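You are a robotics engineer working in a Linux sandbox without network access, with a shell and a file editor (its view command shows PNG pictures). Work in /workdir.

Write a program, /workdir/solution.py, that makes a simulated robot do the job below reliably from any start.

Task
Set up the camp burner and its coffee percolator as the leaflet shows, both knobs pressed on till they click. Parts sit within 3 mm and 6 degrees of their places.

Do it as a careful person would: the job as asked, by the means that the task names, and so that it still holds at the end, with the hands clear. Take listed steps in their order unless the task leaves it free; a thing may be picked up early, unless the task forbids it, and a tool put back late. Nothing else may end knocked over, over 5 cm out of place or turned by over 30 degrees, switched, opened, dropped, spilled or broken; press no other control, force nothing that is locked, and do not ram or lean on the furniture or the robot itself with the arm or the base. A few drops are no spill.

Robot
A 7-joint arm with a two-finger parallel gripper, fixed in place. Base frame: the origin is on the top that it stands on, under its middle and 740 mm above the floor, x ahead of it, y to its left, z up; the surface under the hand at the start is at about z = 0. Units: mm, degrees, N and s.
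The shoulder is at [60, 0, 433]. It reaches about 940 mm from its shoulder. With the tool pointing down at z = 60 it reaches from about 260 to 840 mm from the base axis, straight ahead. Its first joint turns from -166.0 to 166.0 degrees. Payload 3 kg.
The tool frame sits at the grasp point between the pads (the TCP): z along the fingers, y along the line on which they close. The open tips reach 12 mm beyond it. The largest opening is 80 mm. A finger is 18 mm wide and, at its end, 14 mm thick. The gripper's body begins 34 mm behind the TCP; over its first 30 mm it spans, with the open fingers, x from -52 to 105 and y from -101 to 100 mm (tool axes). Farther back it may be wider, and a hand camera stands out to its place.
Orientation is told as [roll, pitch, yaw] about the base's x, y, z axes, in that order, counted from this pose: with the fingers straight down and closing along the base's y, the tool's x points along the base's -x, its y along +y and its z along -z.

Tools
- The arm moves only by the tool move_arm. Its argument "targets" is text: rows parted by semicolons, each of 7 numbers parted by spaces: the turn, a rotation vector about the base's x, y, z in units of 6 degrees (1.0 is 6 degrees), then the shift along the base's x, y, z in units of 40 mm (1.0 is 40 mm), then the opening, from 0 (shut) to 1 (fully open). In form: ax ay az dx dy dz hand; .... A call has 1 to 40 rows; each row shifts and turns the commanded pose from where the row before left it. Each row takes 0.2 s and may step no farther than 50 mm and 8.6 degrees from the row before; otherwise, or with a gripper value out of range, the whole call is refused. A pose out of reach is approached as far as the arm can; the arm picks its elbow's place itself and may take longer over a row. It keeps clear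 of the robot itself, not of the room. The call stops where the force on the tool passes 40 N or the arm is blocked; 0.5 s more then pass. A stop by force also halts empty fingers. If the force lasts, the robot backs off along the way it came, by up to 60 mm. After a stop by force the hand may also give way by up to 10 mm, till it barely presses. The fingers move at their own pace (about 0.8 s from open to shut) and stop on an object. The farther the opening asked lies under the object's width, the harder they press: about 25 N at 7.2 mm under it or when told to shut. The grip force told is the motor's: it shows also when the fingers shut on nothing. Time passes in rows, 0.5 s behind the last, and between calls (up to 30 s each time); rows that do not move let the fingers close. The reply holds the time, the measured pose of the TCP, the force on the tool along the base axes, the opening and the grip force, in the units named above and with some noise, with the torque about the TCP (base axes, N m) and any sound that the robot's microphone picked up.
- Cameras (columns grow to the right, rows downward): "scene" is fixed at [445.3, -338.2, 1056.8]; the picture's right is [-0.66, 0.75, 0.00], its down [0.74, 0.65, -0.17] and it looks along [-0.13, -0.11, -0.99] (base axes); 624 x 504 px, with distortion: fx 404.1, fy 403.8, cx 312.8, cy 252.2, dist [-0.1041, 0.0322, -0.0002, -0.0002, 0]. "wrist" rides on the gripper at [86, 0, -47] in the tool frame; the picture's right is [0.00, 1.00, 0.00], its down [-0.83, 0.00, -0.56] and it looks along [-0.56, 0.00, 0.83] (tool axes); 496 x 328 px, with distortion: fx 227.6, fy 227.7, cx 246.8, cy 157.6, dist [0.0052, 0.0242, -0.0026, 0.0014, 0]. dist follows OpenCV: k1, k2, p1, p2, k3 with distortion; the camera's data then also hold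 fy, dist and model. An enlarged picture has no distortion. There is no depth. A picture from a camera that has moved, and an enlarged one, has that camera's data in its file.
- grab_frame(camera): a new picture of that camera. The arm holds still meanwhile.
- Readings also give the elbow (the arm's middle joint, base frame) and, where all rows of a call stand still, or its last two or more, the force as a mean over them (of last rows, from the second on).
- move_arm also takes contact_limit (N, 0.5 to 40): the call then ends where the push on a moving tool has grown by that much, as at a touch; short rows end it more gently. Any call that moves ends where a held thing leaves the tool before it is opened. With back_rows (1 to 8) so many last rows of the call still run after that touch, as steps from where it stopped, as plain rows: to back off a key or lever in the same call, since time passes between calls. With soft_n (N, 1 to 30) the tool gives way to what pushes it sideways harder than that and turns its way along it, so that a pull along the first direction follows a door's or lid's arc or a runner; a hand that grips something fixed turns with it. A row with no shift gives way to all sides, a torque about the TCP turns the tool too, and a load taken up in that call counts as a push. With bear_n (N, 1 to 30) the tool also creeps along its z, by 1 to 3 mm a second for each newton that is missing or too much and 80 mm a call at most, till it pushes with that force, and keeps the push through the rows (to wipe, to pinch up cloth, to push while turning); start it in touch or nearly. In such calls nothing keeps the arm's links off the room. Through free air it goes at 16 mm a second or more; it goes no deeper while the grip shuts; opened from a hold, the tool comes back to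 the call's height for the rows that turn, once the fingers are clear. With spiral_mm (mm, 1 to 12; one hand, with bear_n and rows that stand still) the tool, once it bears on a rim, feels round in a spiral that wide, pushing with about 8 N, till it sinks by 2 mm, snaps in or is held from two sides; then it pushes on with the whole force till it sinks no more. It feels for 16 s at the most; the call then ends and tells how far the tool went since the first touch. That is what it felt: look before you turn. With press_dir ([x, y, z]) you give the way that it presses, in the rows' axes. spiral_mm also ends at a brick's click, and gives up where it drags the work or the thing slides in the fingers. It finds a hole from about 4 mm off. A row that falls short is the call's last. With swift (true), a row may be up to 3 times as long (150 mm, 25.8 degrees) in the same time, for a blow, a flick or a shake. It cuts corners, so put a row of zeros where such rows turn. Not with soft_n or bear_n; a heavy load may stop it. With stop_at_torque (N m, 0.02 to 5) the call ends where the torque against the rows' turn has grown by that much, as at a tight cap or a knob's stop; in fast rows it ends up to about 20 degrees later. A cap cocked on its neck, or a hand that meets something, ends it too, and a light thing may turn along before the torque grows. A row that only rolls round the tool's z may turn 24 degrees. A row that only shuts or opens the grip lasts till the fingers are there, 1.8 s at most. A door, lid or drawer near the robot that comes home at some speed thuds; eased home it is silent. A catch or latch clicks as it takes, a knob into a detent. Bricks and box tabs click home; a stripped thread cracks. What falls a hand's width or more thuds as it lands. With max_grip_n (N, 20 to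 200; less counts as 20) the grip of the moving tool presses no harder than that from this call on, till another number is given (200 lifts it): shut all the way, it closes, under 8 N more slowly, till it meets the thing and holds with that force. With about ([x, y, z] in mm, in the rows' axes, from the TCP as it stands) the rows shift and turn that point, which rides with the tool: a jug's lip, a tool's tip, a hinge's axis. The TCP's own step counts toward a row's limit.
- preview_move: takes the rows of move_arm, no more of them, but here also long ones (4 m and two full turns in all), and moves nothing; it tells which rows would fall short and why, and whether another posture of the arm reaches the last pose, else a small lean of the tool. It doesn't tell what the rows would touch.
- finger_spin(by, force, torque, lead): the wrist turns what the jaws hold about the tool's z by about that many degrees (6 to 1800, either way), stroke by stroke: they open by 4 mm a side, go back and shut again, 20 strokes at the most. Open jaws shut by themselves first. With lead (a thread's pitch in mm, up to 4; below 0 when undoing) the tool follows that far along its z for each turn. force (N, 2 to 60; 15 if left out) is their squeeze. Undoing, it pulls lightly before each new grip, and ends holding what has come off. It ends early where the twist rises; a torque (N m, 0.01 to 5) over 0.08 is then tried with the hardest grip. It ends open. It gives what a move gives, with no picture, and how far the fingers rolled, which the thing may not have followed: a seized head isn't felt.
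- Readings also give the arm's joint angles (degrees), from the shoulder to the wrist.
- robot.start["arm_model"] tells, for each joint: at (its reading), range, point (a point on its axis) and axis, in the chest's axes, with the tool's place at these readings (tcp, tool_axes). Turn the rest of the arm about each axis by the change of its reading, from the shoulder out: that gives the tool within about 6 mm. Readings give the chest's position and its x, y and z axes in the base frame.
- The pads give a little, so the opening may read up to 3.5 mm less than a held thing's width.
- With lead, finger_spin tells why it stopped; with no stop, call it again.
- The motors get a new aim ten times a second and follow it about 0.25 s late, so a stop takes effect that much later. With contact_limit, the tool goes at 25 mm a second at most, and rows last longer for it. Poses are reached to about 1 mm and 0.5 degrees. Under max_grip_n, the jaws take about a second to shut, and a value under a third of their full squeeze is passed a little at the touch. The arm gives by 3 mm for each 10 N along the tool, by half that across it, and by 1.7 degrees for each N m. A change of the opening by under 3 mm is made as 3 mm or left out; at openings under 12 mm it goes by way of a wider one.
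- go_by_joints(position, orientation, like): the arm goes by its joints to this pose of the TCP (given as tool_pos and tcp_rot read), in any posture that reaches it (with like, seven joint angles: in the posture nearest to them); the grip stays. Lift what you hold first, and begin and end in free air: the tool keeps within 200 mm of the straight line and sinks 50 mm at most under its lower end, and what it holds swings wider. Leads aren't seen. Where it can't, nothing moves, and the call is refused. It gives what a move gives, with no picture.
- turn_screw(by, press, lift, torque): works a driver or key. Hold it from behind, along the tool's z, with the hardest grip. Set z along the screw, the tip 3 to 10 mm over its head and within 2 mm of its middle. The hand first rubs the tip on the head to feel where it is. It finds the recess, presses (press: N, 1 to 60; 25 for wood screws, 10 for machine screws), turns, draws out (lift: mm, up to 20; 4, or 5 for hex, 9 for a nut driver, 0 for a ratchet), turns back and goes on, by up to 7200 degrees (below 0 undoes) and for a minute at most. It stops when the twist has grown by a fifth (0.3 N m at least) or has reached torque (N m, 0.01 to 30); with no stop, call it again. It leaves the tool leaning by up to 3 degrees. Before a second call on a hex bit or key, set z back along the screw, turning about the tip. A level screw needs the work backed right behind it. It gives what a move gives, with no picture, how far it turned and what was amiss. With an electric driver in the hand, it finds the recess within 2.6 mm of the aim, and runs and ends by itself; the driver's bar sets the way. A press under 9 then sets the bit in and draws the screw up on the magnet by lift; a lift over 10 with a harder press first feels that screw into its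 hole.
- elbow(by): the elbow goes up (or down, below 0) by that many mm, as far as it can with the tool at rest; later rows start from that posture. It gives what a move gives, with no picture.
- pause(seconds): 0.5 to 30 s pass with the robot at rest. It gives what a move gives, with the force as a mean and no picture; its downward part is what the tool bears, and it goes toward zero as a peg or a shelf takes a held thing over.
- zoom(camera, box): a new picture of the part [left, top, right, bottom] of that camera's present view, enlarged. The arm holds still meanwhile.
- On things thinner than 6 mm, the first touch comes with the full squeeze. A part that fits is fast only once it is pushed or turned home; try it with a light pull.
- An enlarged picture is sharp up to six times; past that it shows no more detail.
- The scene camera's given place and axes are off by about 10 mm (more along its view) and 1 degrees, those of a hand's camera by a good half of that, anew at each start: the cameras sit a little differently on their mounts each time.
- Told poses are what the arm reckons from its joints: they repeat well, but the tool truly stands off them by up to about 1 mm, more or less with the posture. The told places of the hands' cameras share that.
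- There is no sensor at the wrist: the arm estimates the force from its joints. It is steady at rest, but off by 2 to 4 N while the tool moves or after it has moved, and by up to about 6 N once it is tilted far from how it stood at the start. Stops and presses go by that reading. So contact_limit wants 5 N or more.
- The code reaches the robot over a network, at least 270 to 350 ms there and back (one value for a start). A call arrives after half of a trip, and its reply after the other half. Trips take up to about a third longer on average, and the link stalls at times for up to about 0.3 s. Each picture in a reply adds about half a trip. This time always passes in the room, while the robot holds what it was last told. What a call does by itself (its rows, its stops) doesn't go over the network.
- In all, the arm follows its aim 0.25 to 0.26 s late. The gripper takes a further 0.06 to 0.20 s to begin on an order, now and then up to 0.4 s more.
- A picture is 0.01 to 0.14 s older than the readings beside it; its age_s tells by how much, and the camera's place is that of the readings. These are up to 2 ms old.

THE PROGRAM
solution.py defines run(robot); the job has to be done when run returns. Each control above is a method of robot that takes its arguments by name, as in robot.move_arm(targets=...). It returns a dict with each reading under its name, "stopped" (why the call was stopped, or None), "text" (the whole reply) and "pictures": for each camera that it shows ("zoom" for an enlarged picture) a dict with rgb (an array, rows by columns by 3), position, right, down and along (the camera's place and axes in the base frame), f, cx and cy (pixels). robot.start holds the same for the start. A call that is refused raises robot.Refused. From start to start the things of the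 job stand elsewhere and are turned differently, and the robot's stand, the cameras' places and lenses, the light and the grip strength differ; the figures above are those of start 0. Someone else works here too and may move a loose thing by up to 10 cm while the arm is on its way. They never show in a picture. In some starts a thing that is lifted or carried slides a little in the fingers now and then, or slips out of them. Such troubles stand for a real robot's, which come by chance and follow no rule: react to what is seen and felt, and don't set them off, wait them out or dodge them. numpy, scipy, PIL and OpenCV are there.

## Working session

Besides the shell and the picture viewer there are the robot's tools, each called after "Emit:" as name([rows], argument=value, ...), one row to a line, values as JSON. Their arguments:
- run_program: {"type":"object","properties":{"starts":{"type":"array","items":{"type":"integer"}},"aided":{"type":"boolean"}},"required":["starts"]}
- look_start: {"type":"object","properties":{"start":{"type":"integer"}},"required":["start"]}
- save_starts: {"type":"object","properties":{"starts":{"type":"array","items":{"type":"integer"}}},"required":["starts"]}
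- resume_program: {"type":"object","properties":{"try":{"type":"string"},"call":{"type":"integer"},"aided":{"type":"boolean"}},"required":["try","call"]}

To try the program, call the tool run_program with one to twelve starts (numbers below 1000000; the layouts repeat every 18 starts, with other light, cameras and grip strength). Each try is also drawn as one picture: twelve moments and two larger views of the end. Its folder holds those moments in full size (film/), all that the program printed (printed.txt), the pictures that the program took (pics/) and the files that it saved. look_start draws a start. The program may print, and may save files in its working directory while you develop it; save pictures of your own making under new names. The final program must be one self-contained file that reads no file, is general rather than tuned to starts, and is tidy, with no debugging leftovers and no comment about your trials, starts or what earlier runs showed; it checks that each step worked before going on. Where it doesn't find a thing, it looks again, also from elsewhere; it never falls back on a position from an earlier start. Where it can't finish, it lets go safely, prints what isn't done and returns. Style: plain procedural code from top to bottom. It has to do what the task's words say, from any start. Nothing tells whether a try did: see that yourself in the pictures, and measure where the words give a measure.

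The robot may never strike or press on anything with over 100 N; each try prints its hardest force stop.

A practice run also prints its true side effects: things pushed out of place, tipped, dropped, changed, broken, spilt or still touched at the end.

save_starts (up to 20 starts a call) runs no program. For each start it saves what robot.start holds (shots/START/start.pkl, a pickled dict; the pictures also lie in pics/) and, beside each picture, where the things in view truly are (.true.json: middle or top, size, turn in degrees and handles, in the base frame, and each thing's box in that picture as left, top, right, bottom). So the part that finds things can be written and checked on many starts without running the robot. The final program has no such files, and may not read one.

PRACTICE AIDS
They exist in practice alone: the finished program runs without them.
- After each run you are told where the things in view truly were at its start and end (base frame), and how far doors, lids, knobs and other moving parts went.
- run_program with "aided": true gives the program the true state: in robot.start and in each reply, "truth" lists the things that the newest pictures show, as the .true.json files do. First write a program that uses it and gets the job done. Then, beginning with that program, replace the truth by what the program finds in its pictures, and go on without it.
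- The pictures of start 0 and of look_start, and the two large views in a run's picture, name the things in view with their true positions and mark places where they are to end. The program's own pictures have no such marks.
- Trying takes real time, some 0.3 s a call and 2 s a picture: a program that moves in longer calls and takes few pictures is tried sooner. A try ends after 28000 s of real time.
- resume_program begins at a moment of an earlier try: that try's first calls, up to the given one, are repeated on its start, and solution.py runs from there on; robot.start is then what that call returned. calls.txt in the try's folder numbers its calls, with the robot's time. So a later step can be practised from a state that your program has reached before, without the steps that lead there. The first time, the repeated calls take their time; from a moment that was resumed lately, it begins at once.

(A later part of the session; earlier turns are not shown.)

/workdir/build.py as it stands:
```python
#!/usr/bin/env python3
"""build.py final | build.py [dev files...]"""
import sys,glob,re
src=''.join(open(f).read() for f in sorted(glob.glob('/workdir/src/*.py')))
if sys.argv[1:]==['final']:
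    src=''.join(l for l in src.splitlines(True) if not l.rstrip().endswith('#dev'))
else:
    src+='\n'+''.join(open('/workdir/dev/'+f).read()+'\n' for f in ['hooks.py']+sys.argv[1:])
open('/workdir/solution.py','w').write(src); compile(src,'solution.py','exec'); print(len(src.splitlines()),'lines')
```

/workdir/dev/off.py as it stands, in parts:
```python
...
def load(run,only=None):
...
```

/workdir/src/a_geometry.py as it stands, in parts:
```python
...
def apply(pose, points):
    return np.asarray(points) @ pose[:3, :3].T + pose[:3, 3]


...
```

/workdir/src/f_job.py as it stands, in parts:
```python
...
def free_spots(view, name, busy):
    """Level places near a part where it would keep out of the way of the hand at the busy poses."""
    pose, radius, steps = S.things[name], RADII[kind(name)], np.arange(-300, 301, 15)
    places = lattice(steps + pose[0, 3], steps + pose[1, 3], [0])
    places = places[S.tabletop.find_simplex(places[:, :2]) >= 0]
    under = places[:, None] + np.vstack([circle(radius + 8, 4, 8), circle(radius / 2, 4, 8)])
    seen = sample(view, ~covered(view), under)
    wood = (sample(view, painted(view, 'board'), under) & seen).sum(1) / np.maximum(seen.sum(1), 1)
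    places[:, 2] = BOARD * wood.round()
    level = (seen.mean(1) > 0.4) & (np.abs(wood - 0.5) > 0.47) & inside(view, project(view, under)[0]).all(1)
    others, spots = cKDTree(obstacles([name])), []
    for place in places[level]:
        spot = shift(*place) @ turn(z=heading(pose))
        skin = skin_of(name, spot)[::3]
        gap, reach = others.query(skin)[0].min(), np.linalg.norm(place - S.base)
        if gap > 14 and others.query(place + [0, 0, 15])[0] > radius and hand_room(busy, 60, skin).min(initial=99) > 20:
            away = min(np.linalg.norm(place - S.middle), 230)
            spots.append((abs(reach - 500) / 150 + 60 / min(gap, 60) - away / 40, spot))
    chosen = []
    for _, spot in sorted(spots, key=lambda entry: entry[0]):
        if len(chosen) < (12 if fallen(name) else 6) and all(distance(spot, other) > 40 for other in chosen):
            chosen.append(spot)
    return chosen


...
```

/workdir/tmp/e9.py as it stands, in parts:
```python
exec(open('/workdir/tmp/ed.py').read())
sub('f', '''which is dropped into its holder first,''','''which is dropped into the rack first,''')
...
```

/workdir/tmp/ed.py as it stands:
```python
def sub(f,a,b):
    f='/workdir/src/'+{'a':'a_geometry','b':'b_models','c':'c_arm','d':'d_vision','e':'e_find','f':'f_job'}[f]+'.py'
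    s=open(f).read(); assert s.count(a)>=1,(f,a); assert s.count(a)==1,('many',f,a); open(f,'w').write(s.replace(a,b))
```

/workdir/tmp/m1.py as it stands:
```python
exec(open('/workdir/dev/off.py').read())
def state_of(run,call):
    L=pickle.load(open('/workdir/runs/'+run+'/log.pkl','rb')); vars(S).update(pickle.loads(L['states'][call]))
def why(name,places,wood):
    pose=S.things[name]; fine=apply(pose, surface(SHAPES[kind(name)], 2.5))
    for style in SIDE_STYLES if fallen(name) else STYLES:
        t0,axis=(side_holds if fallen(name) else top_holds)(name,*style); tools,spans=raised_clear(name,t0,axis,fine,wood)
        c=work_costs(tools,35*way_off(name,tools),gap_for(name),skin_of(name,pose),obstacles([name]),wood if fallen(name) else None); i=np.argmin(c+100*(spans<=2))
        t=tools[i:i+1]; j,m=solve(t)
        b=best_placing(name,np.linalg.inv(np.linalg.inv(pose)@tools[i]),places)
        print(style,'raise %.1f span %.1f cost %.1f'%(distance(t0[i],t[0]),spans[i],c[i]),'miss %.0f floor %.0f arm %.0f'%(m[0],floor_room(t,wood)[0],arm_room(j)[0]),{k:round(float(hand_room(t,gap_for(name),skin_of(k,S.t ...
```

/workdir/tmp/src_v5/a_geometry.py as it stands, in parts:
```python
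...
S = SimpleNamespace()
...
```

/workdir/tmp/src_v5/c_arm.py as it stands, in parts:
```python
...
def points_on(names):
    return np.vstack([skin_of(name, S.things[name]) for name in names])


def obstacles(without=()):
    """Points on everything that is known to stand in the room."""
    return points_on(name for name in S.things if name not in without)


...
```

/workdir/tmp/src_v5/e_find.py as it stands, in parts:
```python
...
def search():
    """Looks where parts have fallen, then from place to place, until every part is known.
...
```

```bash
cd /workdir && cat > tmp/x2.py <<'E'
exec(open('/workdir/tmp/m1.py').read())
import re
seen=set()
for run in sorted(glob.glob('/workdir/runs/04[1]_start*')+glob.glob('/workdir/runs/03[67]_start*')):
    s=int(run.split('start')[-1])
    L=pickle.load(open(run+'/log.pkl','rb')); inv=np.linalg.inv(L['things']['leaflet'])
    out=[]
    for l in open(run+'/log.txt'):
        m=re.search(r'put down (.*?) \[(.*?)\]',l)
        if m: out.append((m[1],apply(inv,np.array(m[2].split(),float)).round().astype(int).tolist()))
    print(s,s%18,'burner',apply(inv,L['things']['burner'][:3,3]).round()[:2],out)
E
python3 tmp/x2.py; cat tmp/u5.py; cat dev/plan_sim.py
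```

```text
62 8 burner [ 102. -179.] []
63 9 burner [  29. -204.] []
64 10 burner [ -80. -189.] []
65 11 burner [-117. -175.] []
66 12 burner [ -81. -222.] [('pot', [117, -199, 8])]
67 13 burner [ -38. -177.] [('pump stem', [-128, -62, 0])]
68 14 burner [ -60. -240.] [('pump stem', [-8, -68, 0])]
69 15 burner [  97. -202.] []
70 16 burner [   7. -203.] [('pot', [-100, -97, 0])]
71 17 burner [-106. -247.] []
72 0 burner [  33. -194.] []
73 1 burner [  79. -253.] [('pump stem', [-29, -78, 0])]
74 2 burner [  64. -178.] [('pump stem', [31, -339, 0])]
75 3 burner [ 131. -149.] []
76 4 burner [   3. -213.] [('basket', [314, -153, 8])]
77 5 burner [  64. -211.] [('pot', [246, -84, 0])]
78 6 burner [  46. -186.] []
79 7 burner [ -46. -202.] []
1007 17 burner [ -98. -248.] []
1009 1 burner [  73. -253.] [('pump stem', [-29, -66, 0]), ('spreader plate', [430, -267, 7])]
16 16 burner [   8. -204.] [('pot', [-55, -76, 0])]
80 8 burner [ 102. -180.] []
81 9 burner [  29. -204.] []
82 10 burner [ -80. -189.] []
83 11 burner [-118. -175.] []
84 12 burner [ -82. -223.] []
85 13 burner [ -39. -176.] [('pump stem', [-129, -62, 0])]
86 14 burner [ -59. -240.] [('pump stem', [-9, -68, 0]), ('pump stem', [-9, -67, 0]), ('pump stem', [-10, -67, 0])]
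87 15 burner [  98. -202.] [('burner cap', [-33, -215, 8]), ('basket', [424, -166, 9])]
88 16 burner [   7. -203.] [('pot', [-114, -99, 0])]
exec(open('/workdir/dev/off.py').read())
import time
A=[pickle.load(open(f'/workdir/tmp/fit{i}.pkl','rb')) for i in (0,1)]
for run in SURVEYS[int(sys.argv[1])::2]:
    V=[v for v in load(run) if v.wide and v.on_hand]; S.things={n:true_pose(t) for n,t in S.truth.items() if kind(n) in SHAPES}|dict(stand=shift(*S.base),robot=shift(*S.base)); S.built=['burner']; o=[]; t0=time.time()
    S.middle=S.things['burner'][:3,3]
    for k in A[0]:
        for l in A[0][k]+A[1][k]:
            if l[8]==run and l[5]: S.things[l[7]]=l[6]
    for n in [k for k in S.things if kind(k)=='support']: S.things['holder'+n[-2:]]=S.things[n]
    S.tabletop = Delaunay([pose[:2, 3] for name, pose in S.things.items() if name not in ('stand', 'robot')] + list(apply(S.things['leaflet'], [(-200, 0, 0), (200, 0, 0)])[:, :2]))
    def inspect(n): return min(V,key=lambda v:np.linalg.norm(project(v,S.things[n][:3,3])[0]-v.centre))
    extra=[]
    def take(n,goals,wood): S.P=plan_holds(n,goals,wood)[0]; S.held=n; return True
    def put_down(goals):
        n=S.held; S.held=None; extra.append('%s: %s cost %.1f/%d %s->%s'%(name,n,S.P.cost,S.P.key[0],S.things[n][:3,3].round(),S.P.goal[:3,3].round()))
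        cv2.imwrite('/workdir/tmp/sp_%s_%s.png'%(run[-2:],n[:3]),drawn(inspect(n),[(n,S.P.goal)],1.3,'')); S.things[n]=S.P.goal
    for name in SEATS:
        g=fetch(name); S.held=None
        o.append('%4.1f/%-3d'%(S.P.cost,S.P.key[0]) if g is not None else '  NONE  '); S.things[name]=seat_of(name); S.built.append(name)
    print(run[-2:],' '.join(o),'%.0fs'%(time.time()-t0),*['\n      '+e for e in extra],flush=True)
"""planning-only dry runs on random layouts: plan_sim.py FIRST LAST STEP"""
exec(open('/workdir/dev/off.py').read())
import time
CACHE='/workdir/tmp/layouts.pkl'
if not os.path.exists(CACHE):
    LAY=[]
    for run in SURVEYS:
        L=pickle.load(open(run+'/log.pkl','rb')); LAY.append((int(run.split('start')[-1]),L['truth']))
    pickle.dump(LAY,open(CACHE,'wb'))
LAY=pickle.load(open(CACHE,'rb'))
LOOSE=[n for n in SEATS if kind(n)!='support']
def frame(t): return shift(*t['centre'][:2],0)@turn(z=t['yaw'])
def boards(T): return [(frame(T[b]),np.array(T[b]['size'][:2])/2) for b in ('burner board','coffee pot board')]
def on_wood(P): return np.any([(np.abs(apply(np.linalg.inv(F),P)[...,:2])<h).all(-1) for F,h in S.boards],0)
def layout(seed,scatter=True):
    rng=np.random.default_rng(seed); s,T=LAY[seed%len(LAY)]; boot(s); S.boards=boards(T)
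    S.things['burner']=true_pose(T['burner']); S.things['leaflet']=true_pose(T['leaflet']); S.middle=S.things['burner'][:3,3].copy()
    sup=[true_pose(t) for k,t in T.items() if kind(k)=='support']; rack=sup[0].copy(); rack[:3,3]=np.mean([p[:3,3] for p in sup],0); remember('full rack',rack)
    for n in sorted(LOOSE,key=lambda n:-RADII[n]):
        for k in range(500):
            if scatter:
                _,U=LAY[rng.integers(len(LAY))]; b=min(('burner board','coffee pot board'),key=lambda b:np.hypot(*np.subtract(U[b]['centre'],U[n]['centre'])[:2]))
                P=frame(T[b])@np.linalg.inv(frame(U[b]))@shift(*rng.uniform(-30,30,2))@true_pose(U[n])@turn(z=rng.uniform(-40,40))
            else: P=shift(*rng.uniform(-1.5,1.5,2))@true_pose(T[n])
            P[2,3]=8 if on_wood(apply(P,circle(RADII[n],0,8))).any() else 0
            r=np.linalg.norm(P[:3,3]-S.base); t=cKDTree(obstacles())
            if not scatter or 130<r<845 and t.query(skin_of(n,P))[0].min()>5 and t.query(P[:3,3]+[0,0,15])[0]>RADII[n]*.9 and distance(P,S.things['burner'])>95: break
        S.things[n]=P
    S.tabletop = Delaunay([pose[:2, 3] for name, pose in S.things.items() if name not in ('stand', 'robot')] + list(apply(S.things['leaflet'], [(-200, 0, 0), (200, 0, 0)])[:, :2]))
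    S.tool=S.aim=shift(*S.middle+[0,0,400])@turn(z=np.degrees(np.arctan2(S.middle[1],S.middle[0]-60)))@DOWN; S.joints=solve(S.tool[None])[0][0]
LOG=[]
def note(*a): LOG.append(' '.join(map(str,a)))
def follow(poses,**k):
    for p in list(poses[3::4])+[poses[-1]]: j,m=solve(p[None],S.joints); S.joints=j[0]
    S.tool=S.aim=poses[-1]; S.width=S.opening if S.opening else S.span if hasattr(S,'span') else 0; return True
def feel(goal,*a):
    if S.held and (goal@S.grip)[2,3]<(8 if on_wood((goal@S.grip)[:3,3]) else 0)-3: goal=shift(z=11)@goal
    return follow([goal])
def holding(): return True
def in_reach(g): return solve(g[None],S.joints)[1][0]<1
def look_again(n,*a): return True
def measure_held(): pass
def measure_base(n): return True
def sits_right(n): S.clicked=False; return True
def inspect(n):
    if not any(look_at(S.things[n][:3,3],span) for span in (330,400)): note('NOLOOK',n); return None
    return SimpleNamespace(told=S.tool@S.mount,f=227.6,centre=np.array([247,158]),size=np.array([496,328]),width=S.width,tool=S.tool,load=None)
def painted(view,name):
    v,u=np.mgrid[:328,:496]; C=camera(view); d=np.stack([(u-247)/227.6,(v-158)/227.6,np.ones(u.shape)],-1)@C[:3,:3].T
    return on_wood(C[:3,3]+d*((8-C[2,3])/np.minimum(d[...,2],-.01))[...,None])
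_press=press
def press(n): _press(n); return 'None' not in [l for l in LOG if l.startswith('travel')][-1]
if __name__=='__main__':
  for seed in range(*map(int,sys.argv[1:4])):
    layout(seed,seed>=100); LOG.clear(); t0=time.time(); out=''
    for n in SEATS:
        k=len(LOG); ok=install(n); part=LOG[k:]
        odd=['%dx None'%sum(l.startswith('travel') and 'None' in l for l in part)]*any(l.startswith('travel') and 'None' in l for l in part)+[l[:22] for l in part if l.startswith(('put down','NOLOOK'))]+['TIGHT']*S.tight+['FAILED']*(not ok)
        if odd: out+=' | %s: %s'%(n,', '.join(odd))
        if not ok: break
    else:
        k=len(LOG); close_up=lambda *a:None; seen=len(list(side_views(('burner','pot'),1)))
        if seen<3: out+=' | side views %d'%seen
    print(seed,'L%d'%(LAY[seed%len(LAY)][0]%18),'%.0fs'%(time.time()-t0),out,flush=True)
```

```bash
cd /workdir && cat dev/topple.py dev/job6.py dev/job7.py; cat tmp/w7.py tmp/n3.py; (python3 dev/plan_sim.py 0 12 2 > tmp/ps0.txt 2>&1 & python3 dev/plan_sim.py 1 12 2 > tmp/ps1.txt 2>&1; wait); cat tmp/ps0.txt tmp/ps1.txt
```

```text
import random
def topple(name,pitch_out,height):
    """dev: picks a part and lets it fall over a free spot with the hand pitched"""
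    view=inspect(name)
    if view is None: return False
    spots=free_spots(view,name,np.zeros((0,4,4)))
    if not spots or not take(name,spots,wood_near(view,name)): return False
    inner=sorted(spots,key=lambda p:distance(p,S.things['leaflet']))[:3]
    for spot in random.sample(inner,len(inner)):
      for lift in (0,30,60):
        tools=np.array([shift(*spot[:3,3]+[0,0,height+lift])@turn(z=y)@DOWN@turn(y=pitch_out) for y in range(0,360,10)])
        for t in choose(tools,np.zeros(len(tools)))[:2]:
            if travel(t):
                note('TOPPLE',name,pitch_out,t[:3,3].round()); set_opening(60); S.held=None; below=middle_of(name,S.tool@S.grip)[:2]; rise(40)
                lose(name,np.append(below,BOARD+CENTRES[kind(name)][2])); return True
    put_down(spots); return False
@guarded
def run(robot):
    start_up(Spy(robot)); random.seed(int(robot.start['tool_pos'][0]*10))
    get_bearings(); search()
    S.tabletop = Delaunay([pose[:2, 3] for name, pose in S.things.items() if name not in ('stand', 'robot')] + list(apply(S.things['leaflet'], [(-200, 0, 0), (200, 0, 0)])[:, :2]))
    for name in STEPS:
        if name not in ('pot','support 2','support 3') and not topple(name,random.choice([70,70,-55,55]),random.choice([70,90])+60*(name=='pump stem')): note('NOT TOPPLED',name)
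        ok=install(name); note('RESULT',name,ok)
        if not ok: break
    else: note('RESULT finish',finish_off())
    finish()
@guarded
def run(robot):
    start_up(Spy(robot)); random.seed(int(robot.start['tool_pos'][0]*10))
    get_bearings(); search()
    S.tabletop = Delaunay([pose[:2, 3] for name, pose in S.things.items() if name not in ('stand', 'robot')] + list(apply(S.things['leaflet'], [(-200, 0, 0), (200, 0, 0)])[:, :2]))
    for name in HOLDERS:
        if not topple(name,random.choice([30,10,-15]),random.choice([80,90])): note('NOT TOPPLED',name)
        ok=install(name); note('RESULT',name,ok)
        if not ok: break
    finish()
import sys; sys.path.insert(0,'/workdir/dev')
from off import *
import re
D={}
def vec(s,i=0): return np.array(re.findall(r'-?[\d.]+',re.findall(r'\[(.*?)\]',s)[i]),float)
for r in sorted(glob.glob('/workdir/runs/03[67]_start*')+glob.glob('/workdir/runs/041_start*')):
    L=pickle.load(open(r+'/log.pkl','rb')); log=open(r+'/log.txt').read().splitlines()
    b=L['things']['burner'][:2,3]; u=unit(b-[60,0]); R=np.array([u,[-u[1],u[0]]]); first=True; held=None; last=None
    def add(k,v): D.setdefault(k,[]).append(R@v[:2])
    for l in log:
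        m=re.match(r'\s*[\d.]+\s+\d+ c(\d+) p\d+ (.*)',l)
        if not m: continue
        c,s=int(m[1]),m[2]
        if s.startswith('in hand'): held=kind(s[8:s.index(' q')])
        if s.startswith('entry'): add(held+' entry',vec(s))
        if s.startswith('sunk'): add(held+' sunk',vec(s)); add(held+' force',vec(s,1))
        if s.startswith('pressed'): add(held+' pressed',vec(s))
        if s.startswith('check') and float(s.split(' q ')[1].split()[0])>.45 and first: add(held+' check',vec(s))
        if s.startswith('target') and held in ('pump stem','lid') and s.split()[1]=='pot':
            th=pickle.loads(L['states'][c])['things']; last=th['pot'][:2,3]-th['burner'][:2,3]; add('POT before '+held,last)
        if s.startswith('POT OFF') and first: first=False; add('POT end',-vec(s)); add('POT end - before lid',-vec(s)[:2]-last)
for k,v in D.items(): print('%-24s n%3d radial %5.2f ±%.2f  across %5.2f ±%.2f'%(k,len(v),np.mean(v,0)[0],np.std(v,0)[0],np.mean(v,0)[1],np.std(v,0)[1]))
import re,numpy as np
# start: burner, yaw, supports (x,y,yaw), pot (x,y,yaw), lid
T={62:((145,-485),90,[(149,-448),(149,-523),(84,-485)],(127,-474,90),(128,-485)),
63:((199,-480),88,[(204,-443),(201,-518),(138,-477)],(182,-469,88),(181,-479)),
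64:((189,-497),91,[(192,-460),(193,-535),(128,-498)],(171,-487,91),(172,-498)),
65:((150,-481),93,[(152,-443),(155,-518),(88,-485)],(131,-471,93),(131,-482)),
66:((162,-493),-50,[(183,-525),(135,-467),(210,-454)],(183,-492,-51),(177,-484)),
67:((479,-178),-179,[(517,-174),(480,-240)],(470,-197,-179),(481,-197)),
68:((461,-215),6,[(499,-215),(424,-222),(455,-153)],(471,-196,5),(460,-197)),
69:((487,-193),130,[(466,-161),(515,-219),(441,-233)],(468,-197,129),(475,-206)),
70:((145,-484),91,[(149,-446),(149,-522),(83,-486)],(127,-473,91),(127,-485)),
71:((158,-499),-57,[(135,-470),(210,-467)],(180,-501,-59),(176,-491)),
72:((177,-487),84,[(185,-450),(177,-525),(116,-481)],(160,-474,84),(160,-485)),
73:((506,157),42,[(537,180),(480,129),(464,203)],(502,179,42),(494,171)),
74:((459,-204),4,[(497,-205),(422,-210),(455,-142)],(470,-186,4),(459,-187)),
75:((142,-489),95,[(143,-451),(150,-526),(81,-495)],(124,-480,94),(125,-491)),
76:((455,-215),131,[(483,-241),(409,-256)],(435,-218,132),(443,-227)),
77:((214,-485),84,[(221,-449),(214,-523),(152,-480)],(197,-473,84),(196,-483)),
78:((454,-203),0,[(491,-207),(415,-207),(452,-141)],(465,-185,1),(454,-185)),
79:((483,-184),133,[(460,-154),(512,-209),(439,-226)],(463,-187,133),(470,-194))}
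u=lambda a:np.array([np.cos(np.radians(a)),np.sin(np.radians(a))])
E=[]
for s,(b,y,sup,p,l) in T.items():
    ax=np.array(b)+18*u(y+90); est=[ax]
    for q in sup: est.append(min((np.array(q)-43.5*u(y+k) for k in (90,-30,-150)),key=lambda e:np.linalg.norm(e-ax)))
    ax=np.mean(est,0); pot=np.array(p[:2])-10.6*u(p[2])-ax; lid=np.array(l)-ax
    log=open('runs/03%d_start%d/log.txt'%(6 if s<68 else 7,s)).read()
    sides=-np.array([[float(x) for x in m.split()[:2]] for m in re.findall(r'side q .*?\[(.*?)\]',log)[-3:]])
    off=-np.array([float(x) for x in re.findall(r'POT OFF \[(.*?)\]',log)[-1].split()[:2]])
    R=np.array([u(y),u(y+90)])
    E.append([*R@(off-pot),*R@(sides.mean(0)-pot),*R@(sides.mean(0)-lid)])
    print(s,'pot',pot.round(1),'%.1f'%np.hypot(*pot),'lid',lid.round(1),'%.1f'%np.hypot(*lid),'median',off,'mean',sides.mean(0).round(1))
print(np.mean(E,0).round(2),np.std(E,0).round(2))
Traceback (most recent call last):
  File "/workdir/dev/plan_sim.py", line 55, in <module>
    layout(seed,seed>=100); LOG.clear(); t0=time.time(); out=''
    ~~~~~~^^^^^^^^^^^^^^^^
  File "/workdir/dev/plan_sim.py", line 24, in layout
    else: P=shift(*rng.uniform(-1.5,1.5,2))@true_pose(T[n])
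                                                      ~^^^
KeyError: 'knobbed lid'
Traceback (most recent call last):
  File "/workdir/dev/plan_sim.py", line 55, in <module>
    layout(seed,seed>=100); LOG.clear(); t0=time.time(); out=''
    ~~~~~~^^^^^^^^^^^^^^^^
  File "/workdir/dev/plan_sim.py", line 24, in layout
    else: P=shift(*rng.uniform(-1.5,1.5,2))@true_pose(T[n])
                                                      ~^^^
KeyError: 'knobbed lid'
```

```bash
cd /workdir && sed -i 's/for n in SEATS/for n in STEPS/g' dev/plan_sim.py && sed -i "s/l\[:22\] for l in part/l[:40] for l in part/" dev/plan_sim.py && python3 - <<'E'
exec(open('/workdir/tmp/ed.py').read())
sub('f',"""            away = min(np.linalg.norm(place - S.middle), 230)
            spots.append((abs(reach - 500) / 150 + 60 / min(gap, 60) - away / 40, spot))""",
"""            away = min(np.linalg.norm(place - S.middle), 230) + min(leaflet.query(place)[0], 130)
            spots.append((abs(reach - 500) / 150 + 60 / min(gap, 60) - away / 40, spot))""")
sub('f',"others, spots = cKDTree(obstacles([name])), []","others, leaflet, spots = cKDTree(obstacles([name])), cKDTree(points_on(['leaflet'])), []")
E
cat >> dev/plan_sim.py <<'E'
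E
sed -i "s/^def note(\*a): LOG.append.*/def note(*a):\n    if a[0]=='put down': a=(*a[:2],apply(np.linalg.inv(S.things['leaflet']),a[2]).round())\n    LOG.append(' '.join(map(str,a)))/" dev/plan_sim.py
(python3 dev/plan_sim.py 0 12 2 > tmp/ps0.txt 2>&1 & python3 dev/plan_sim.py 1 12 2 > tmp/ps1.txt 2>&1; wait); cat tmp/ps0.txt tmp/ps1.txt
```

```text
0 L1 44s  | support 1: put down pump stem [-99. -90.  -0.]
2 L2 42s  | gas knob: put down pump stem [134. -67.  -0.], put down burner head [-28. -70.  -0.]
Traceback (most recent call last):
  File "/workdir/dev/plan_sim.py", line 59, in <module>
    k=len(LOG); ok=install(n); part=LOG[k:]
                   ~~~~~~~^^^
  File "<string>", line 1844, in install
  File "/workdir/dev/plan_sim.py", line 54, in press
    def press(n): _press(n); return 'None' not in [l for l in LOG if l.startswith('travel')][-1]
                  ~~~~~~^^^
  File "<string>", line 1777, in press
  File "<string>", line 588, in travel
  File "/workdir/dev/plan_sim.py", line 36, in follow
    for p in list(poses[3::4])+[poses[-1]]: j,m=solve(p[None],S.joints); S.joints=j[0]
                                ~~~~~^^^^
IndexError: list index out of range
Traceback (most recent call last):
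  File "/workdir/dev/plan_sim.py", line 59, in <module>
    k=len(LOG); ok=install(n); part=LOG[k:]
                   ~~~~~~~^^^
  File "<string>", line 1844, in install
  File "/workdir/dev/plan_sim.py", line 54, in press
    def press(n): _press(n); return 'None' not in [l for l in LOG if l.startswith('travel')][-1]
                  ~~~~~~^^^
  File "<string>", line 1777, in press
  File "<string>", line 588, in travel
  File "/workdir/dev/plan_sim.py", line 36, in follow
    for p in list(poses[3::4])+[poses[-1]]: j,m=solve(p[None],S.joints); S.joints=j[0]
                                ~~~~~^^^^
IndexError: list index out of range
```

```bash
cd /workdir && sed -i 's/^def follow(poses,\*\*k):/def follow(poses,**k):\n    if not len(poses): return True/' dev/plan_sim.py && (python3 dev/plan_sim.py 0 12 2 > tmp/ps0.txt 2>&1 & python3 dev/plan_sim.py 1 12 2 > tmp/ps1.txt 2>&1; wait); cat tmp/ps0.txt tmp/ps1.txt
```

```text
0 L1 49s  | support 1: put down pump stem [-99. -90.  -0.]
2 L2 45s  | gas knob: put down pump stem [134. -67.  -0.], put down burner head [-28. -70.  -0.]
4 L4 43s 
6 L6 52s 
8 L10 35s 
10 L15 35s 
1 L0 37s 
3 L3 35s 
5 L5 48s  | support 1: put down pot [ 265. -269.    8.]
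7 L7 35s 
9 L13 44s  | gas knob: put down pump stem [-115. -301.   -1.]
11 L16 49s 
```

```bash
cd /workdir && ./build.py
```

```text
1988 lines
```

Emit:
run_program(starts=[89,90,91,92,93,94,95,96,97,98,99,100])

```text
start 89: the program ran to its end; ended at 871 s after 410 calls; force stops 0; side effects: none; picture: runs/046_start89/film.png
truly, at the start (base frame, mm): camp burner middle [158.0, -499.0, 24.0], turned -57.0 degrees; burner head middle [-61.0, -377.0, 23.0], turned -45.0 degrees; burner cap middle [-29.0, -308.0, 16.0], turned 177.0 degrees; pot support middle [-14.0, -439.0, 35.0], turned -45.0 degrees; pot support middle [22.0, -403.0, 35.0], turned -45.0 degrees; pot support middle [57.0, -368.0, 35.0], turned -45.0 degrees; coffee pot middle [359.0, -570.0, 68.0], turned -15.0 degrees; pump stem middle [128.0, -334.0, 68.0], turned 134.0 degrees; coffee basket middle [410.0, -713.0, 27.0], turned -45.0 degrees; spreader plate middle [329.0, -788.0, 14.0], turned 72.0 degrees; pot lid middle [200.0, -681.0, 19.0], turned -52.0 degrees; gas knob middle [-72.0, -446.0, 12.0], turned 79.0 degrees; lid knob middle [90.0, -227.0, 21.0], turned -140.0 degrees; percolator leaflet middle [491.0, -330.0, 133.0], turned -47.0 degrees
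truly, at the end (base frame, mm): camp burner middle [158.0, -500.0, 24.0], turned -57.0 degrees; pot support middle [176.0, -533.0, 61.0], turned -87.0 degrees; pot support middle [135.0, -470.0, 61.0], turned 153.0 degrees; pot support middle [210.0, -466.0, 61.0], turned 33.0 degrees; coffee pot middle [180.0, -499.0, 138.0], turned -57.0 degrees; pot lid middle [174.0, -490.0, 203.0], turned -94.0 degrees; gas knob middle [98.0, -539.0, 34.0], turned -110.0 degrees; lid knob middle [174.0, -490.0, 215.0], turned -121.0 degrees; burner board middle [16.0, -328.0, 12.0], turned -45.0 degrees; percolator leaflet middle [491.0, -330.0, 133.0], turned -47.0 degrees; coffee pot board middle [341.0, -652.0, 4.0], turned -45.0 degrees

start 90: the program ran to its end; ended at 795 s after 397 calls; force stops 0; side effects: none; picture: runs/046_start90/film.png
truly, at the start (base frame, mm): camp burner middle [177.0, -487.0, 24.0], turned 84.0 degrees; burner head middle [93.0, -807.0, 21.0], turned 120.0 degrees; burner cap middle [216.0, -722.0, 16.0], turned 163.0 degrees; pot support middle [268.0, -651.0, 35.0], turned 90.0 degrees; pot support middle [218.0, -651.0, 35.0], turned 90.0 degrees; pot support middle [168.0, -651.0, 35.0], turned 90.0 degrees; coffee pot middle [100.0, -293.0, 68.0], turned 120.0 degrees; pump stem middle [35.0, -670.0, 68.0], turned 177.0 degrees; coffee basket middle [165.0, -156.0, 27.0], turned 90.0 degrees; spreader plate middle [298.0, -130.0, 14.0], turned 91.0 degrees; pot lid middle [245.0, -308.0, 19.0], turned 90.0 degrees; gas knob middle [115.0, -623.0, 16.0], turned -137.0 degrees; lid knob middle [23.0, -785.0, 18.0], turned -96.0 degrees; coffee pot board middle [170.0, -248.0, 4.0], turned 90.0 degrees
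truly, at the end (base frame, mm): camp burner middle [177.0, -487.0, 24.0], turned 84.0 degrees; pot support middle [185.0, -450.0, 61.0], turned 54.0 degrees; pot support middle [178.0, -524.0, 61.0], turned -66.0 degrees; pot support middle [116.0, -481.0, 61.0], turned 174.0 degrees; coffee pot middle [160.0, -474.0, 138.0], turned 85.0 degrees; pot lid middle [159.0, -485.0, 204.0], turned 40.0 degrees; gas knob middle [249.0, -494.0, 34.0], turned 22.0 degrees; lid knob middle [159.0, -485.0, 216.0], turned -27.0 degrees; percolator leaflet middle [-132.0, -503.0, 133.0], turned 88.0 degrees; burner board middle [168.0, -709.0, 12.0], turned 90.0 degrees; coffee pot board middle [170.0, -248.0, 4.0], turned 90.0 degrees

start 91: the program ran to its end; ended at 850 s after 417 calls; force stops 0; side effects: none; picture: runs/046_start91/film.png
truly, at the start (base frame, mm): camp burner middle [506.0, 157.0, 24.0], turned 41.0 degrees; burner head middle [484.0, -18.0, 13.0], turned -148.0 degrees; burner cap middle [177.0, 63.0, 16.0], turned 60.0 degrees; pot support middle [437.0, 3.0, 35.0], turned 45.0 degrees; pot support middle [401.0, 38.0, 35.0], turned 45.0 degrees; pot support middle [366.0, 74.0, 35.0], turned 45.0 degrees; coffee pot middle [461.0, 356.0, 66.0], turned 46.0 degrees; pump stem middle [320.0, 162.0, 68.0], turned 155.0 degrees; coffee basket middle [716.0, 416.0, 27.0], turned 38.0 degrees; spreader plate middle [798.0, 362.0, 14.0], turned 114.0 degrees; pot lid middle [664.0, 234.0, 19.0], turned 111.0 degrees; gas knob middle [231.0, 27.0, 16.0], turned -174.0 degrees; lid knob middle [291.0, -49.0, 21.0], turned 22.0 degrees; percolator leaflet middle [236.0, 415.0, 133.0], turned 35.0 degrees; coffee pot board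 middle [646.0, 356.0, 4.0], turned 38.0 degrees; burner board middle [325.0, 33.0, 12.0], turned 45.0 degrees
truly, at the end (base frame, mm): camp burner middle [506.0, 157.0, 24.0], turned 41.0 degrees; pot support middle [537.0, 179.0, 61.0], turned 11.0 degrees; pot support middle [481.0, 129.0, 61.0], turned -109.0 degrees; pot support middle [466.0, 203.0, 61.0], turned 131.0 degrees; coffee pot middle [503.0, 177.0, 138.0], turned 40.0 degrees; pot lid middle [495.0, 170.0, 203.0], turned 108.0 degrees; gas knob middle [554.0, 103.0, 34.0], turned 152.0 degrees; lid knob middle [495.0, 170.0, 215.0], turned 47.0 degrees; burner board middle [325.0, 33.0, 12.0], turned 45.0 degrees; percolator leaflet middle [236.0, 415.0, 133.0], turned 35.0 degrees; coffee pot board middle [646.0, 356.0, 4.0], turned 38.0 degrees

start 92: the program ran to its end; ended at 891 s after 441 calls; force stops 1, the hardest at 53 N; side effects: none; picture: runs/046_start92/film.png
truly, at the start (base frame, mm): camp burner middle [459.0, -204.0, 24.0], turned 4.0 degrees; burner head middle [200.0, -123.0, 21.0], turned 91.0 degrees; burner cap middle [209.0, -366.0, 13.0], turned -39.0 degrees; pot support middle [280.0, -321.0, 35.0], turned 0.0 degrees; pot support middle [280.0, -271.0, 35.0], turned 0.0 degrees; pot support middle [280.0, -221.0, 35.0], turned 0.0 degrees; coffee pot middle [650.0, -164.0, 68.0], turned 33.0 degrees; pump stem middle [287.0, -136.0, 68.0], turned 0.0 degrees; coffee basket middle [790.0, -223.0, 27.0], turned 3.0 degrees; spreader plate middle [800.0, -310.0, 14.0], turned -175.0 degrees; pot lid middle [620.0, -345.0, 19.0], turned -40.0 degrees; gas knob middle [146.0, -147.0, 16.0], turned -107.0 degrees; lid knob middle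 [277.0, -73.0, 18.0], turned 22.0 degrees; percolator leaflet middle [396.0, 88.0, 133.0], turned -1.0 degrees
truly, at the end (base frame, mm): camp burner middle [459.0, -204.0, 24.0], turned 4.0 degrees; pot support middle [497.0, -205.0, 61.0], turned -26.0 degrees; pot support middle [422.0, -211.0, 61.0], turned -146.0 degrees; pot support middle [455.0, -142.0, 61.0], turned 95.0 degrees; coffee pot middle [468.0, -185.0, 138.0], turned 4.0 degrees; pot lid middle [458.0, -185.0, 203.0], turned -20.0 degrees; gas knob middle [465.0, -275.0, 34.0], turned -88.0 degrees; lid knob middle [458.0, -185.0, 215.0], turned 41.0 degrees; percolator leaflet middle [396.0, 88.0, 133.0], turned -1.0 degrees; burner board middle [222.0, -222.0, 12.0], turned 0.0 degrees; coffee pot board middle [699.0, -232.0, 4.0], turned 3.0 degrees

start 93: the program ran to its end; ended at 754 s after 380 calls; force stops 1, the hardest at 41 N; side effects: none; picture: runs/046_start93/film.png
truly, at the start (base frame, mm): camp burner middle [142.0, -489.0, 24.0], turned 95.0 degrees; burner head middle [269.0, -722.0, 23.0], turned 90.0 degrees; burner cap middle [139.0, -809.0, 16.0], turned 72.0 degrees; pot support middle [278.0, -645.0, 35.0], turned 90.0 degrees; pot support middle [228.0, -645.0, 35.0], turned 90.0 degrees; pot support middle [178.0, -645.0, 35.0], turned 90.0 degrees; coffee pot middle [116.0, -297.0, 68.0], turned 118.0 degrees; pump stem middle [93.0, -638.0, 68.0], turned 90.0 degrees; coffee basket middle [187.0, -163.0, 27.0], turned 88.0 degrees; spreader plate middle [283.0, -199.0, 14.0], turned 88.0 degrees; pot lid middle [292.0, -329.0, 19.0], turned 124.0 degrees; gas knob middle [228.0, -806.0, 16.0], turned 59.0 degrees; lid knob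 middle [73.0, -701.0, 21.0], turned 134.0 degrees; percolator leaflet middle [-139.0, -576.0, 133.0], turned 80.0 degrees; coffee pot board middle [188.0, -255.0, 4.0], turned 88.0 degrees; burner board middle [178.0, -703.0, 12.0], turned 90.0 degrees
truly, at the end (base frame, mm): camp burner middle [142.0, -489.0, 24.0], turned 95.0 degrees; pot support middle [143.0, -452.0, 61.0], turned 65.0 degrees; pot support middle [149.0, -526.0, 61.0], turned -55.0 degrees; pot support middle [81.0, -494.0, 61.0], turned -175.0 degrees; coffee pot middle [124.0, -478.0, 138.0], turned 94.0 degrees; pot lid middle [125.0, -489.0, 203.0], turned 9.0 degrees; gas knob middle [214.0, -483.0, 34.0], turned -26.0 degrees; lid knob middle [125.0, -489.0, 215.0], turned -27.0 degrees; percolator leaflet middle [-139.0, -576.0, 133.0], turned 80.0 degrees; burner board middle [179.0, -703.0, 12.0], turned 90.0 degrees; coffee pot board middle [188.0, -255.0, 4.0], turned 88.0 degrees

start 94: the program ran to its end; ended at 674 s after 351 calls; force stops 0; side effects: none; picture: runs/046_start94/film.png
truly, at the start (base frame, mm): camp burner middle [455.0, -214.0, 24.0], turned 132.0 degrees; burner head middle [681.0, -468.0, 21.0], turned 89.0 degrees; burner cap middle [725.0, -388.0, 16.0], turned 148.0 degrees; pot support middle [671.0, -277.0, 35.0], turned 130.0 degrees; pot support middle [633.0, -309.0, 35.0], turned 130.0 degrees; pot support middle [595.0, -341.0, 35.0], turned 130.0 degrees; pump stem middle [463.0, -426.0, 64.0], turned 49.0 degrees; spreader plate middle [260.0, 138.0, 10.0], turned -155.0 degrees; pot lid middle [391.0, -45.0, 19.0], turned 135.0 degrees; gas knob middle [737.0, -307.0, 16.0], turned 30.0 degrees; lid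 knob middle [582.0, -515.0, 21.0], turned -8.0 degrees; coffee pot board middle [296.0, -55.0, 4.0], turned 135.0 degrees
truly, at the end (base frame, mm): camp burner middle [455.0, -215.0, 24.0], turned 131.0 degrees; pot support middle [433.0, -184.0, 61.0], turned 102.0 degrees; pot support middle [482.0, -240.0, 61.0], turned -19.0 degrees; pot support middle [409.0, -255.0, 61.0], turned -139.0 degrees; coffee pot middle [434.0, -217.0, 138.0], turned 132.0 degrees; pot lid middle [441.0, -226.0, 203.0], turned -168.0 degrees; gas knob middle [509.0, -167.0, 34.0], turned 42.0 degrees; lid knob middle [441.0, -226.0, 215.0], turned -146.0 degrees; burner board middle [632.0, -385.0, 12.0], turned 130.0 degrees; percolator leaflet middle [184.0, -394.0, 133.0], turned 122.0 degrees; coffee pot board middle [296.0, -55.0, 4.0], turned 135.0 degrees

start 95: the program ran to its end; ended at 896 s after 425 calls; force stops 0; side effects: none; picture: runs/046_start95/film.png
truly, at the start (base frame, mm): camp burner middle [214.0, -485.0, 24.0], turned 84.0 degrees; burner head middle [353.0, -752.0, 21.0], turned 133.0 degrees; burner cap middle [76.0, -818.0, 13.0], turned 15.0 degrees; pot support middle [320.0, -650.0, 35.0], turned 90.0 degrees; pot support middle [270.0, -650.0, 35.0], turned 90.0 degrees; pot support middle [220.0, -650.0, 35.0], turned 90.0 degrees; coffee pot middle [136.0, -338.0, 68.0], turned -179.0 degrees; pump stem middle [200.0, -737.0, 68.0], turned 58.0 degrees; coffee basket middle [281.0, -84.0, 23.0], turned -65.0 degrees; spreader plate middle [370.0, -195.0, 11.0], turned 7.0 degrees; pot lid middle [338.0, -316.0, 19.0], turned 173.0 degrees; gas knob middle [282.0, -600.0, 16.0], turned 98.0 degrees; lid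 knob middle [164.0, -661.0, 21.0], turned 32.0 degrees; coffee pot board middle [220.0, -248.0, 4.0], turned 90.0 degrees; burner board middle [220.0, -707.0, 12.0], turned 90.0 degrees; percolator leaflet middle [-96.0, -596.0, 133.0], turned 99.0 degrees
truly, at the end (base frame, mm): camp burner middle [214.0, -485.0, 24.0], turned 84.0 degrees; pot support middle [221.0, -449.0, 61.0], turned 54.0 degrees; pot support middle [213.0, -523.0, 61.0], turned -66.0 degrees; pot support middle [153.0, -479.0, 61.0], turned 174.0 degrees; coffee pot middle [196.0, -472.0, 138.0], turned 84.0 degrees; pot lid middle [195.0, -484.0, 203.0], turned -162.0 degrees; gas knob middle [285.0, -493.0, 34.0], turned 3.0 degrees; lid knob middle [195.0, -484.0, 215.0], turned 61.0 degrees; percolator leaflet middle [-96.0, -596.0, 133.0], turned 99.0 degrees; burner board middle [220.0, -707.0, 12.0], turned 90.0 degrees; coffee pot board middle [220.0, -248.0, 4.0], turned 90.0 degrees

start 96: the program ran to its end; ended at 695 s after 355 calls; force stops 0; side effects: none; picture: runs/046_start96/film.png
truly, at the start (base frame, mm): camp burner middle [454.0, -203.0, 24.0], turned 0.0 degrees; burner head middle [223.0, -310.0, 23.0], turned 0.0 degrees; burner cap middle [156.0, -205.0, 16.0], turned -4.0 degrees; pot support middle [300.0, -320.0, 35.0], turned 0.0 degrees; pot support middle [300.0, -270.0, 35.0], turned 0.0 degrees; pot support middle [300.0, -220.0, 35.0], turned 0.0 degrees; coffee pot middle [666.0, -134.0, 68.0], turned 28.0 degrees; pump stem middle [220.0, -59.0, 64.0], turned -84.0 degrees; coffee basket middle [801.0, -204.0, 27.0], turned -2.0 degrees; spreader plate middle [824.0, -335.0, 14.0], turned -78.0 degrees; pot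 lid middle [602.0, -303.0, 19.0], turned -88.0 degrees; gas knob middle [369.0, -352.0, 12.0], turned 105.0 degrees; lid knob middle [342.0, -169.0, 21.0], turned -106.0 degrees; percolator leaflet middle [381.0, 90.0, 133.0], turned 5.0 degrees; coffee pot board middle [709.0, -206.0, 4.0], turned -2.0 degrees
truly, at the end (base frame, mm): camp burner middle [454.0, -203.0, 24.0], turned 0.0 degrees; burner head middle [453.0, -185.0, 48.0], turned -15.0 degrees; pot support middle [491.0, -207.0, 61.0], turned -30.0 degrees; pot support middle [416.0, -207.0, 61.0], turned -150.0 degrees; pot support middle [453.0, -141.0, 61.0], turned 90.0 degrees; coffee pot middle [463.0, -184.0, 138.0], turned -2.0 degrees; pot lid middle [452.0, -184.0, 203.0], turned -118.0 degrees; gas knob middle [454.0, -275.0, 34.0], turned -163.0 degrees; lid knob middle [452.0, -184.0, 215.0], turned 14.0 degrees; percolator leaflet middle [381.0, 90.0, 133.0], turned 5.0 degrees; burner board middle [243.0, -220.0, 12.0], turned 0.0 degrees

start 97: the program ran to its end; ended at 742 s after 385 calls; force stops 1, the hardest at 40 N; side effects: none; picture: runs/046_start97/film.png
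truly, at the start (base frame, mm): camp burner middle [483.0, -184.0, 24.0], turned 133.0 degrees; burner head middle [701.0, -440.0, 21.0], turned 61.0 degrees; burner cap middle [671.0, -169.0, 13.0], turned 121.0 degrees; pot support middle [688.0, -243.0, 35.0], turned 135.0 degrees; pot support middle [652.0, -278.0, 35.0], turned 135.0 degrees; pot support middle [616.0, -313.0, 35.0], turned 135.0 degrees; coffee pot middle [313.0, -102.0, 68.0], turned 165.0 degrees; pump stem middle [550.0, -314.0, 68.0], turned 136.0 degrees; coffee basket middle [262.0, 42.0, 27.0], turned 135.0 degrees; spreader plate middle [344.0, 165.0, 13.0], turned 57.0 degrees; pot lid middle [426.0, -9.0, 19.0], turned 135.0 degrees; gas knob middle [618.0, -437.0, 16.0], turned -37.0 degrees; lid knob middle [834.0, -325.0, 18.0], turned -112.0 degrees; percolator leaflet middle [293.0, -439.0, 133.0], turned 153.0 degrees
truly, at the end (base frame, mm): camp burner middle [483.0, -183.0, 24.0], turned 133.0 degrees; pot support middle [512.0, -209.0, 61.0], turned -17.0 degrees; pot support middle [439.0, -227.0, 61.0], turned -136.0 degrees; coffee pot middle [463.0, -188.0, 138.0], turned 134.0 degrees; pot lid middle [471.0, -195.0, 203.0], turned -179.0 degrees; gas knob middle [535.0, -134.0, 34.0], turned 37.0 degrees; lid knob middle [471.0, -195.0, 215.0], turned 64.0 degrees; percolator leaflet middle [293.0, -439.0, 133.0], turned 153.0 degrees; burner board middle [656.0, -355.0, 12.0], turned 135.0 degrees; coffee pot board middle [331.0, -20.0, 4.0], turned 135.0 degrees

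start 98: the program ran to its end; ended at 818 s after 421 calls; force stops 1, the hardest at 40 N; side effects: none; picture: runs/046_start98/film.png
truly, at the start (base frame, mm): camp burner middle [145.0, -485.0, 24.0], turned 90.0 degrees; burner head middle [290.0, -583.0, 13.0], turned -171.0 degrees; burner cap middle [24.0, -798.0, 13.0], turned -47.0 degrees; pot support middle [275.0, -651.0, 35.0], turned 87.0 degrees; pot support middle [225.0, -649.0, 35.0], turned 87.0 degrees; pot support middle [175.0, -646.0, 35.0], turned 87.0 degrees; coffee pot middle [86.0, -325.0, 68.0], turned 156.0 degrees; pump stem middle [162.0, -707.0, 68.0], turned -160.0 degrees; coffee basket middle [177.0, -156.0, 27.0], turned 89.0 degrees; spreader plate middle [299.0, -139.0, 14.0], turned -3.0 degrees; pot lid middle [287.0, -315.0, 19.0], turned 117.0 degrees; gas knob middle [100.0, -806.0, 16.0], turned 17.0 degrees; lid knob middle [188.0, -807.0, 21.0], turned 25.0 degrees; percolator leaflet middle [-149.0, -585.0, 133.0], turned 89.0 degrees
truly, at the end (base frame, mm): camp burner middle [145.0, -485.0, 24.0], turned 90.0 degrees; pot support middle [149.0, -448.0, 61.0], turned 60.0 degrees; pot support middle [148.0, -523.0, 61.0], turned -60.0 degrees; pot support middle [83.0, -486.0, 61.0], turned 180.0 degrees; coffee pot middle [127.0, -473.0, 138.0], turned 90.0 degrees; pot lid middle [127.0, -485.0, 203.0], turned 162.0 degrees; gas knob middle [217.0, -485.0, 34.0], turned -58.0 degrees; lid knob middle [127.0, -485.0, 215.0], turned -125.0 degrees; percolator leaflet middle [-149.0, -585.0, 133.0], turned 89.0 degrees; burner board middle [172.0, -703.0, 12.0], turned 87.0 degrees; coffee pot board middle [181.0, -248.0, 4.0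], turned 89.0 degrees

start 99: the program ran to its end; ended at 677 s after 353 calls; force stops 0; side effects: none; picture: runs/046_start99/film.png
truly, at the start (base frame, mm): camp burner middle [199.0, -480.0, 24.0], turned 88.0 degrees; burner head middle [123.0, -719.0, 21.0], turned 3.0 degrees; burner cap middle [75.0, -800.0, 13.0], turned -27.0 degrees; pot support middle [320.0, -650.0, 35.0], turned 90.0 degrees; pot support middle [270.0, -650.0, 35.0], turned 90.0 degrees; pot support middle [220.0, -650.0, 35.0], turned 90.0 degrees; coffee pot middle [150.0, -293.0, 68.0], turned 120.0 degrees; pump stem middle [94.0, -633.0, 68.0], turned -150.0 degrees; coffee basket middle [215.0, -156.0, 27.0], turned 90.0 degrees; spreader plate middle [311.0, -143.0, 14.0], turned -101.0 degrees; pot lid middle [341.0, -315.0, 19.0], turned 141.0 degrees; gas knob middle [266.0, -799.0, 16.0], turned 69.0 degrees; lid knob middle [221.0, -595.0, 21.0], turned -24.0 degrees; coffee pot board middle [220.0, -248.0, 4.0], turned 90.0 degrees
truly, at the end (base frame, mm): camp burner middle [199.0, -480.0, 24.0], turned 88.0 degrees; pot support middle [204.0, -442.0, 61.0], turned 58.0 degrees; pot support middle [201.0, -517.0, 61.0], turned -62.0 degrees; pot support middle [138.0, -477.0, 61.0], turned 178.0 degrees; coffee pot middle [181.0, -467.0, 138.0], turned 87.0 degrees; pot lid middle [180.0, -479.0, 203.0], turned -132.0 degrees; gas knob middle [271.0, -482.0, 34.0], turned -22.0 degrees; lid knob middle [180.0, -479.0, 215.0], turned -12.0 degrees; percolator leaflet middle [-119.0, -488.0, 133.0], turned 87.0 degrees; burner board middle [220.0, -707.0, 12.0], turned 90.0 degrees; coffee pot board middle [220.0, -248.0, 4.0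], turned 90.0 degrees

start 100: the program ran to its end; ended at 731 s after 388 calls; force stops 0; side effects: none; picture: runs/046_start100/film.png
truly, at the start (base frame, mm): camp burner middle [189.0, -497.0, 24.0], turned 91.0 degrees; burner head middle [341.0, -737.0, 22.0], turned 147.0 degrees; burner cap middle [197.0, -732.0, 16.0], turned -72.0 degrees; pot support middle [320.0, -662.0, 35.0], turned 87.0 degrees; pot support middle [270.0, -659.0, 35.0], turned 87.0 degrees; pot support middle [220.0, -657.0, 35.0], turned 87.0 degrees; coffee pot middle [128.0, -293.0, 68.0], turned 112.0 degrees; pump stem middle [136.0, -645.0, 68.0], turned 87.0 degrees; coffee basket middle [212.0, -166.0, 27.0], turned 82.0 degrees; spreader plate middle [340.0, -165.0, 14.0], turned -7.0 degrees; pot lid middle [300.0, -334.0, 19.0], turned -152.0 degrees; gas knob middle [180.0, -808.0, 16.0], turned -146.0 degrees; lid knob middle [117.0, -761.0, 21.0], turned -141.0 degrees; coffee pot board middle [204.0, -258.0, 4.0], turned 82.0 degrees
truly, at the end (base frame, mm): camp burner middle [189.0, -497.0, 24.0], turned 91.0 degrees; pot support middle [192.0, -460.0, 61.0], turned 60.0 degrees; pot support middle [193.0, -536.0, 61.0], turned -59.0 degrees; pot support middle [128.0, -498.0, 61.0], turned -180.0 degrees; coffee pot middle [171.0, -486.0, 138.0], turned 90.0 degrees; pot lid middle [171.0, -497.0, 203.0], turned -151.0 degrees; gas knob middle [261.0, -496.0, 34.0], turned 139.0 degrees; lid knob middle [171.0, -497.0, 215.0], turned 70.0 degrees; burner board middle [218.0, -714.0, 12.0], turned 87.0 degrees; percolator leaflet middle [-124.0, -480.0, 133.0], turned 103.0 degrees; coffee pot board middle [204.0, -258.0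, 4.0], turned 82.0 degrees
```

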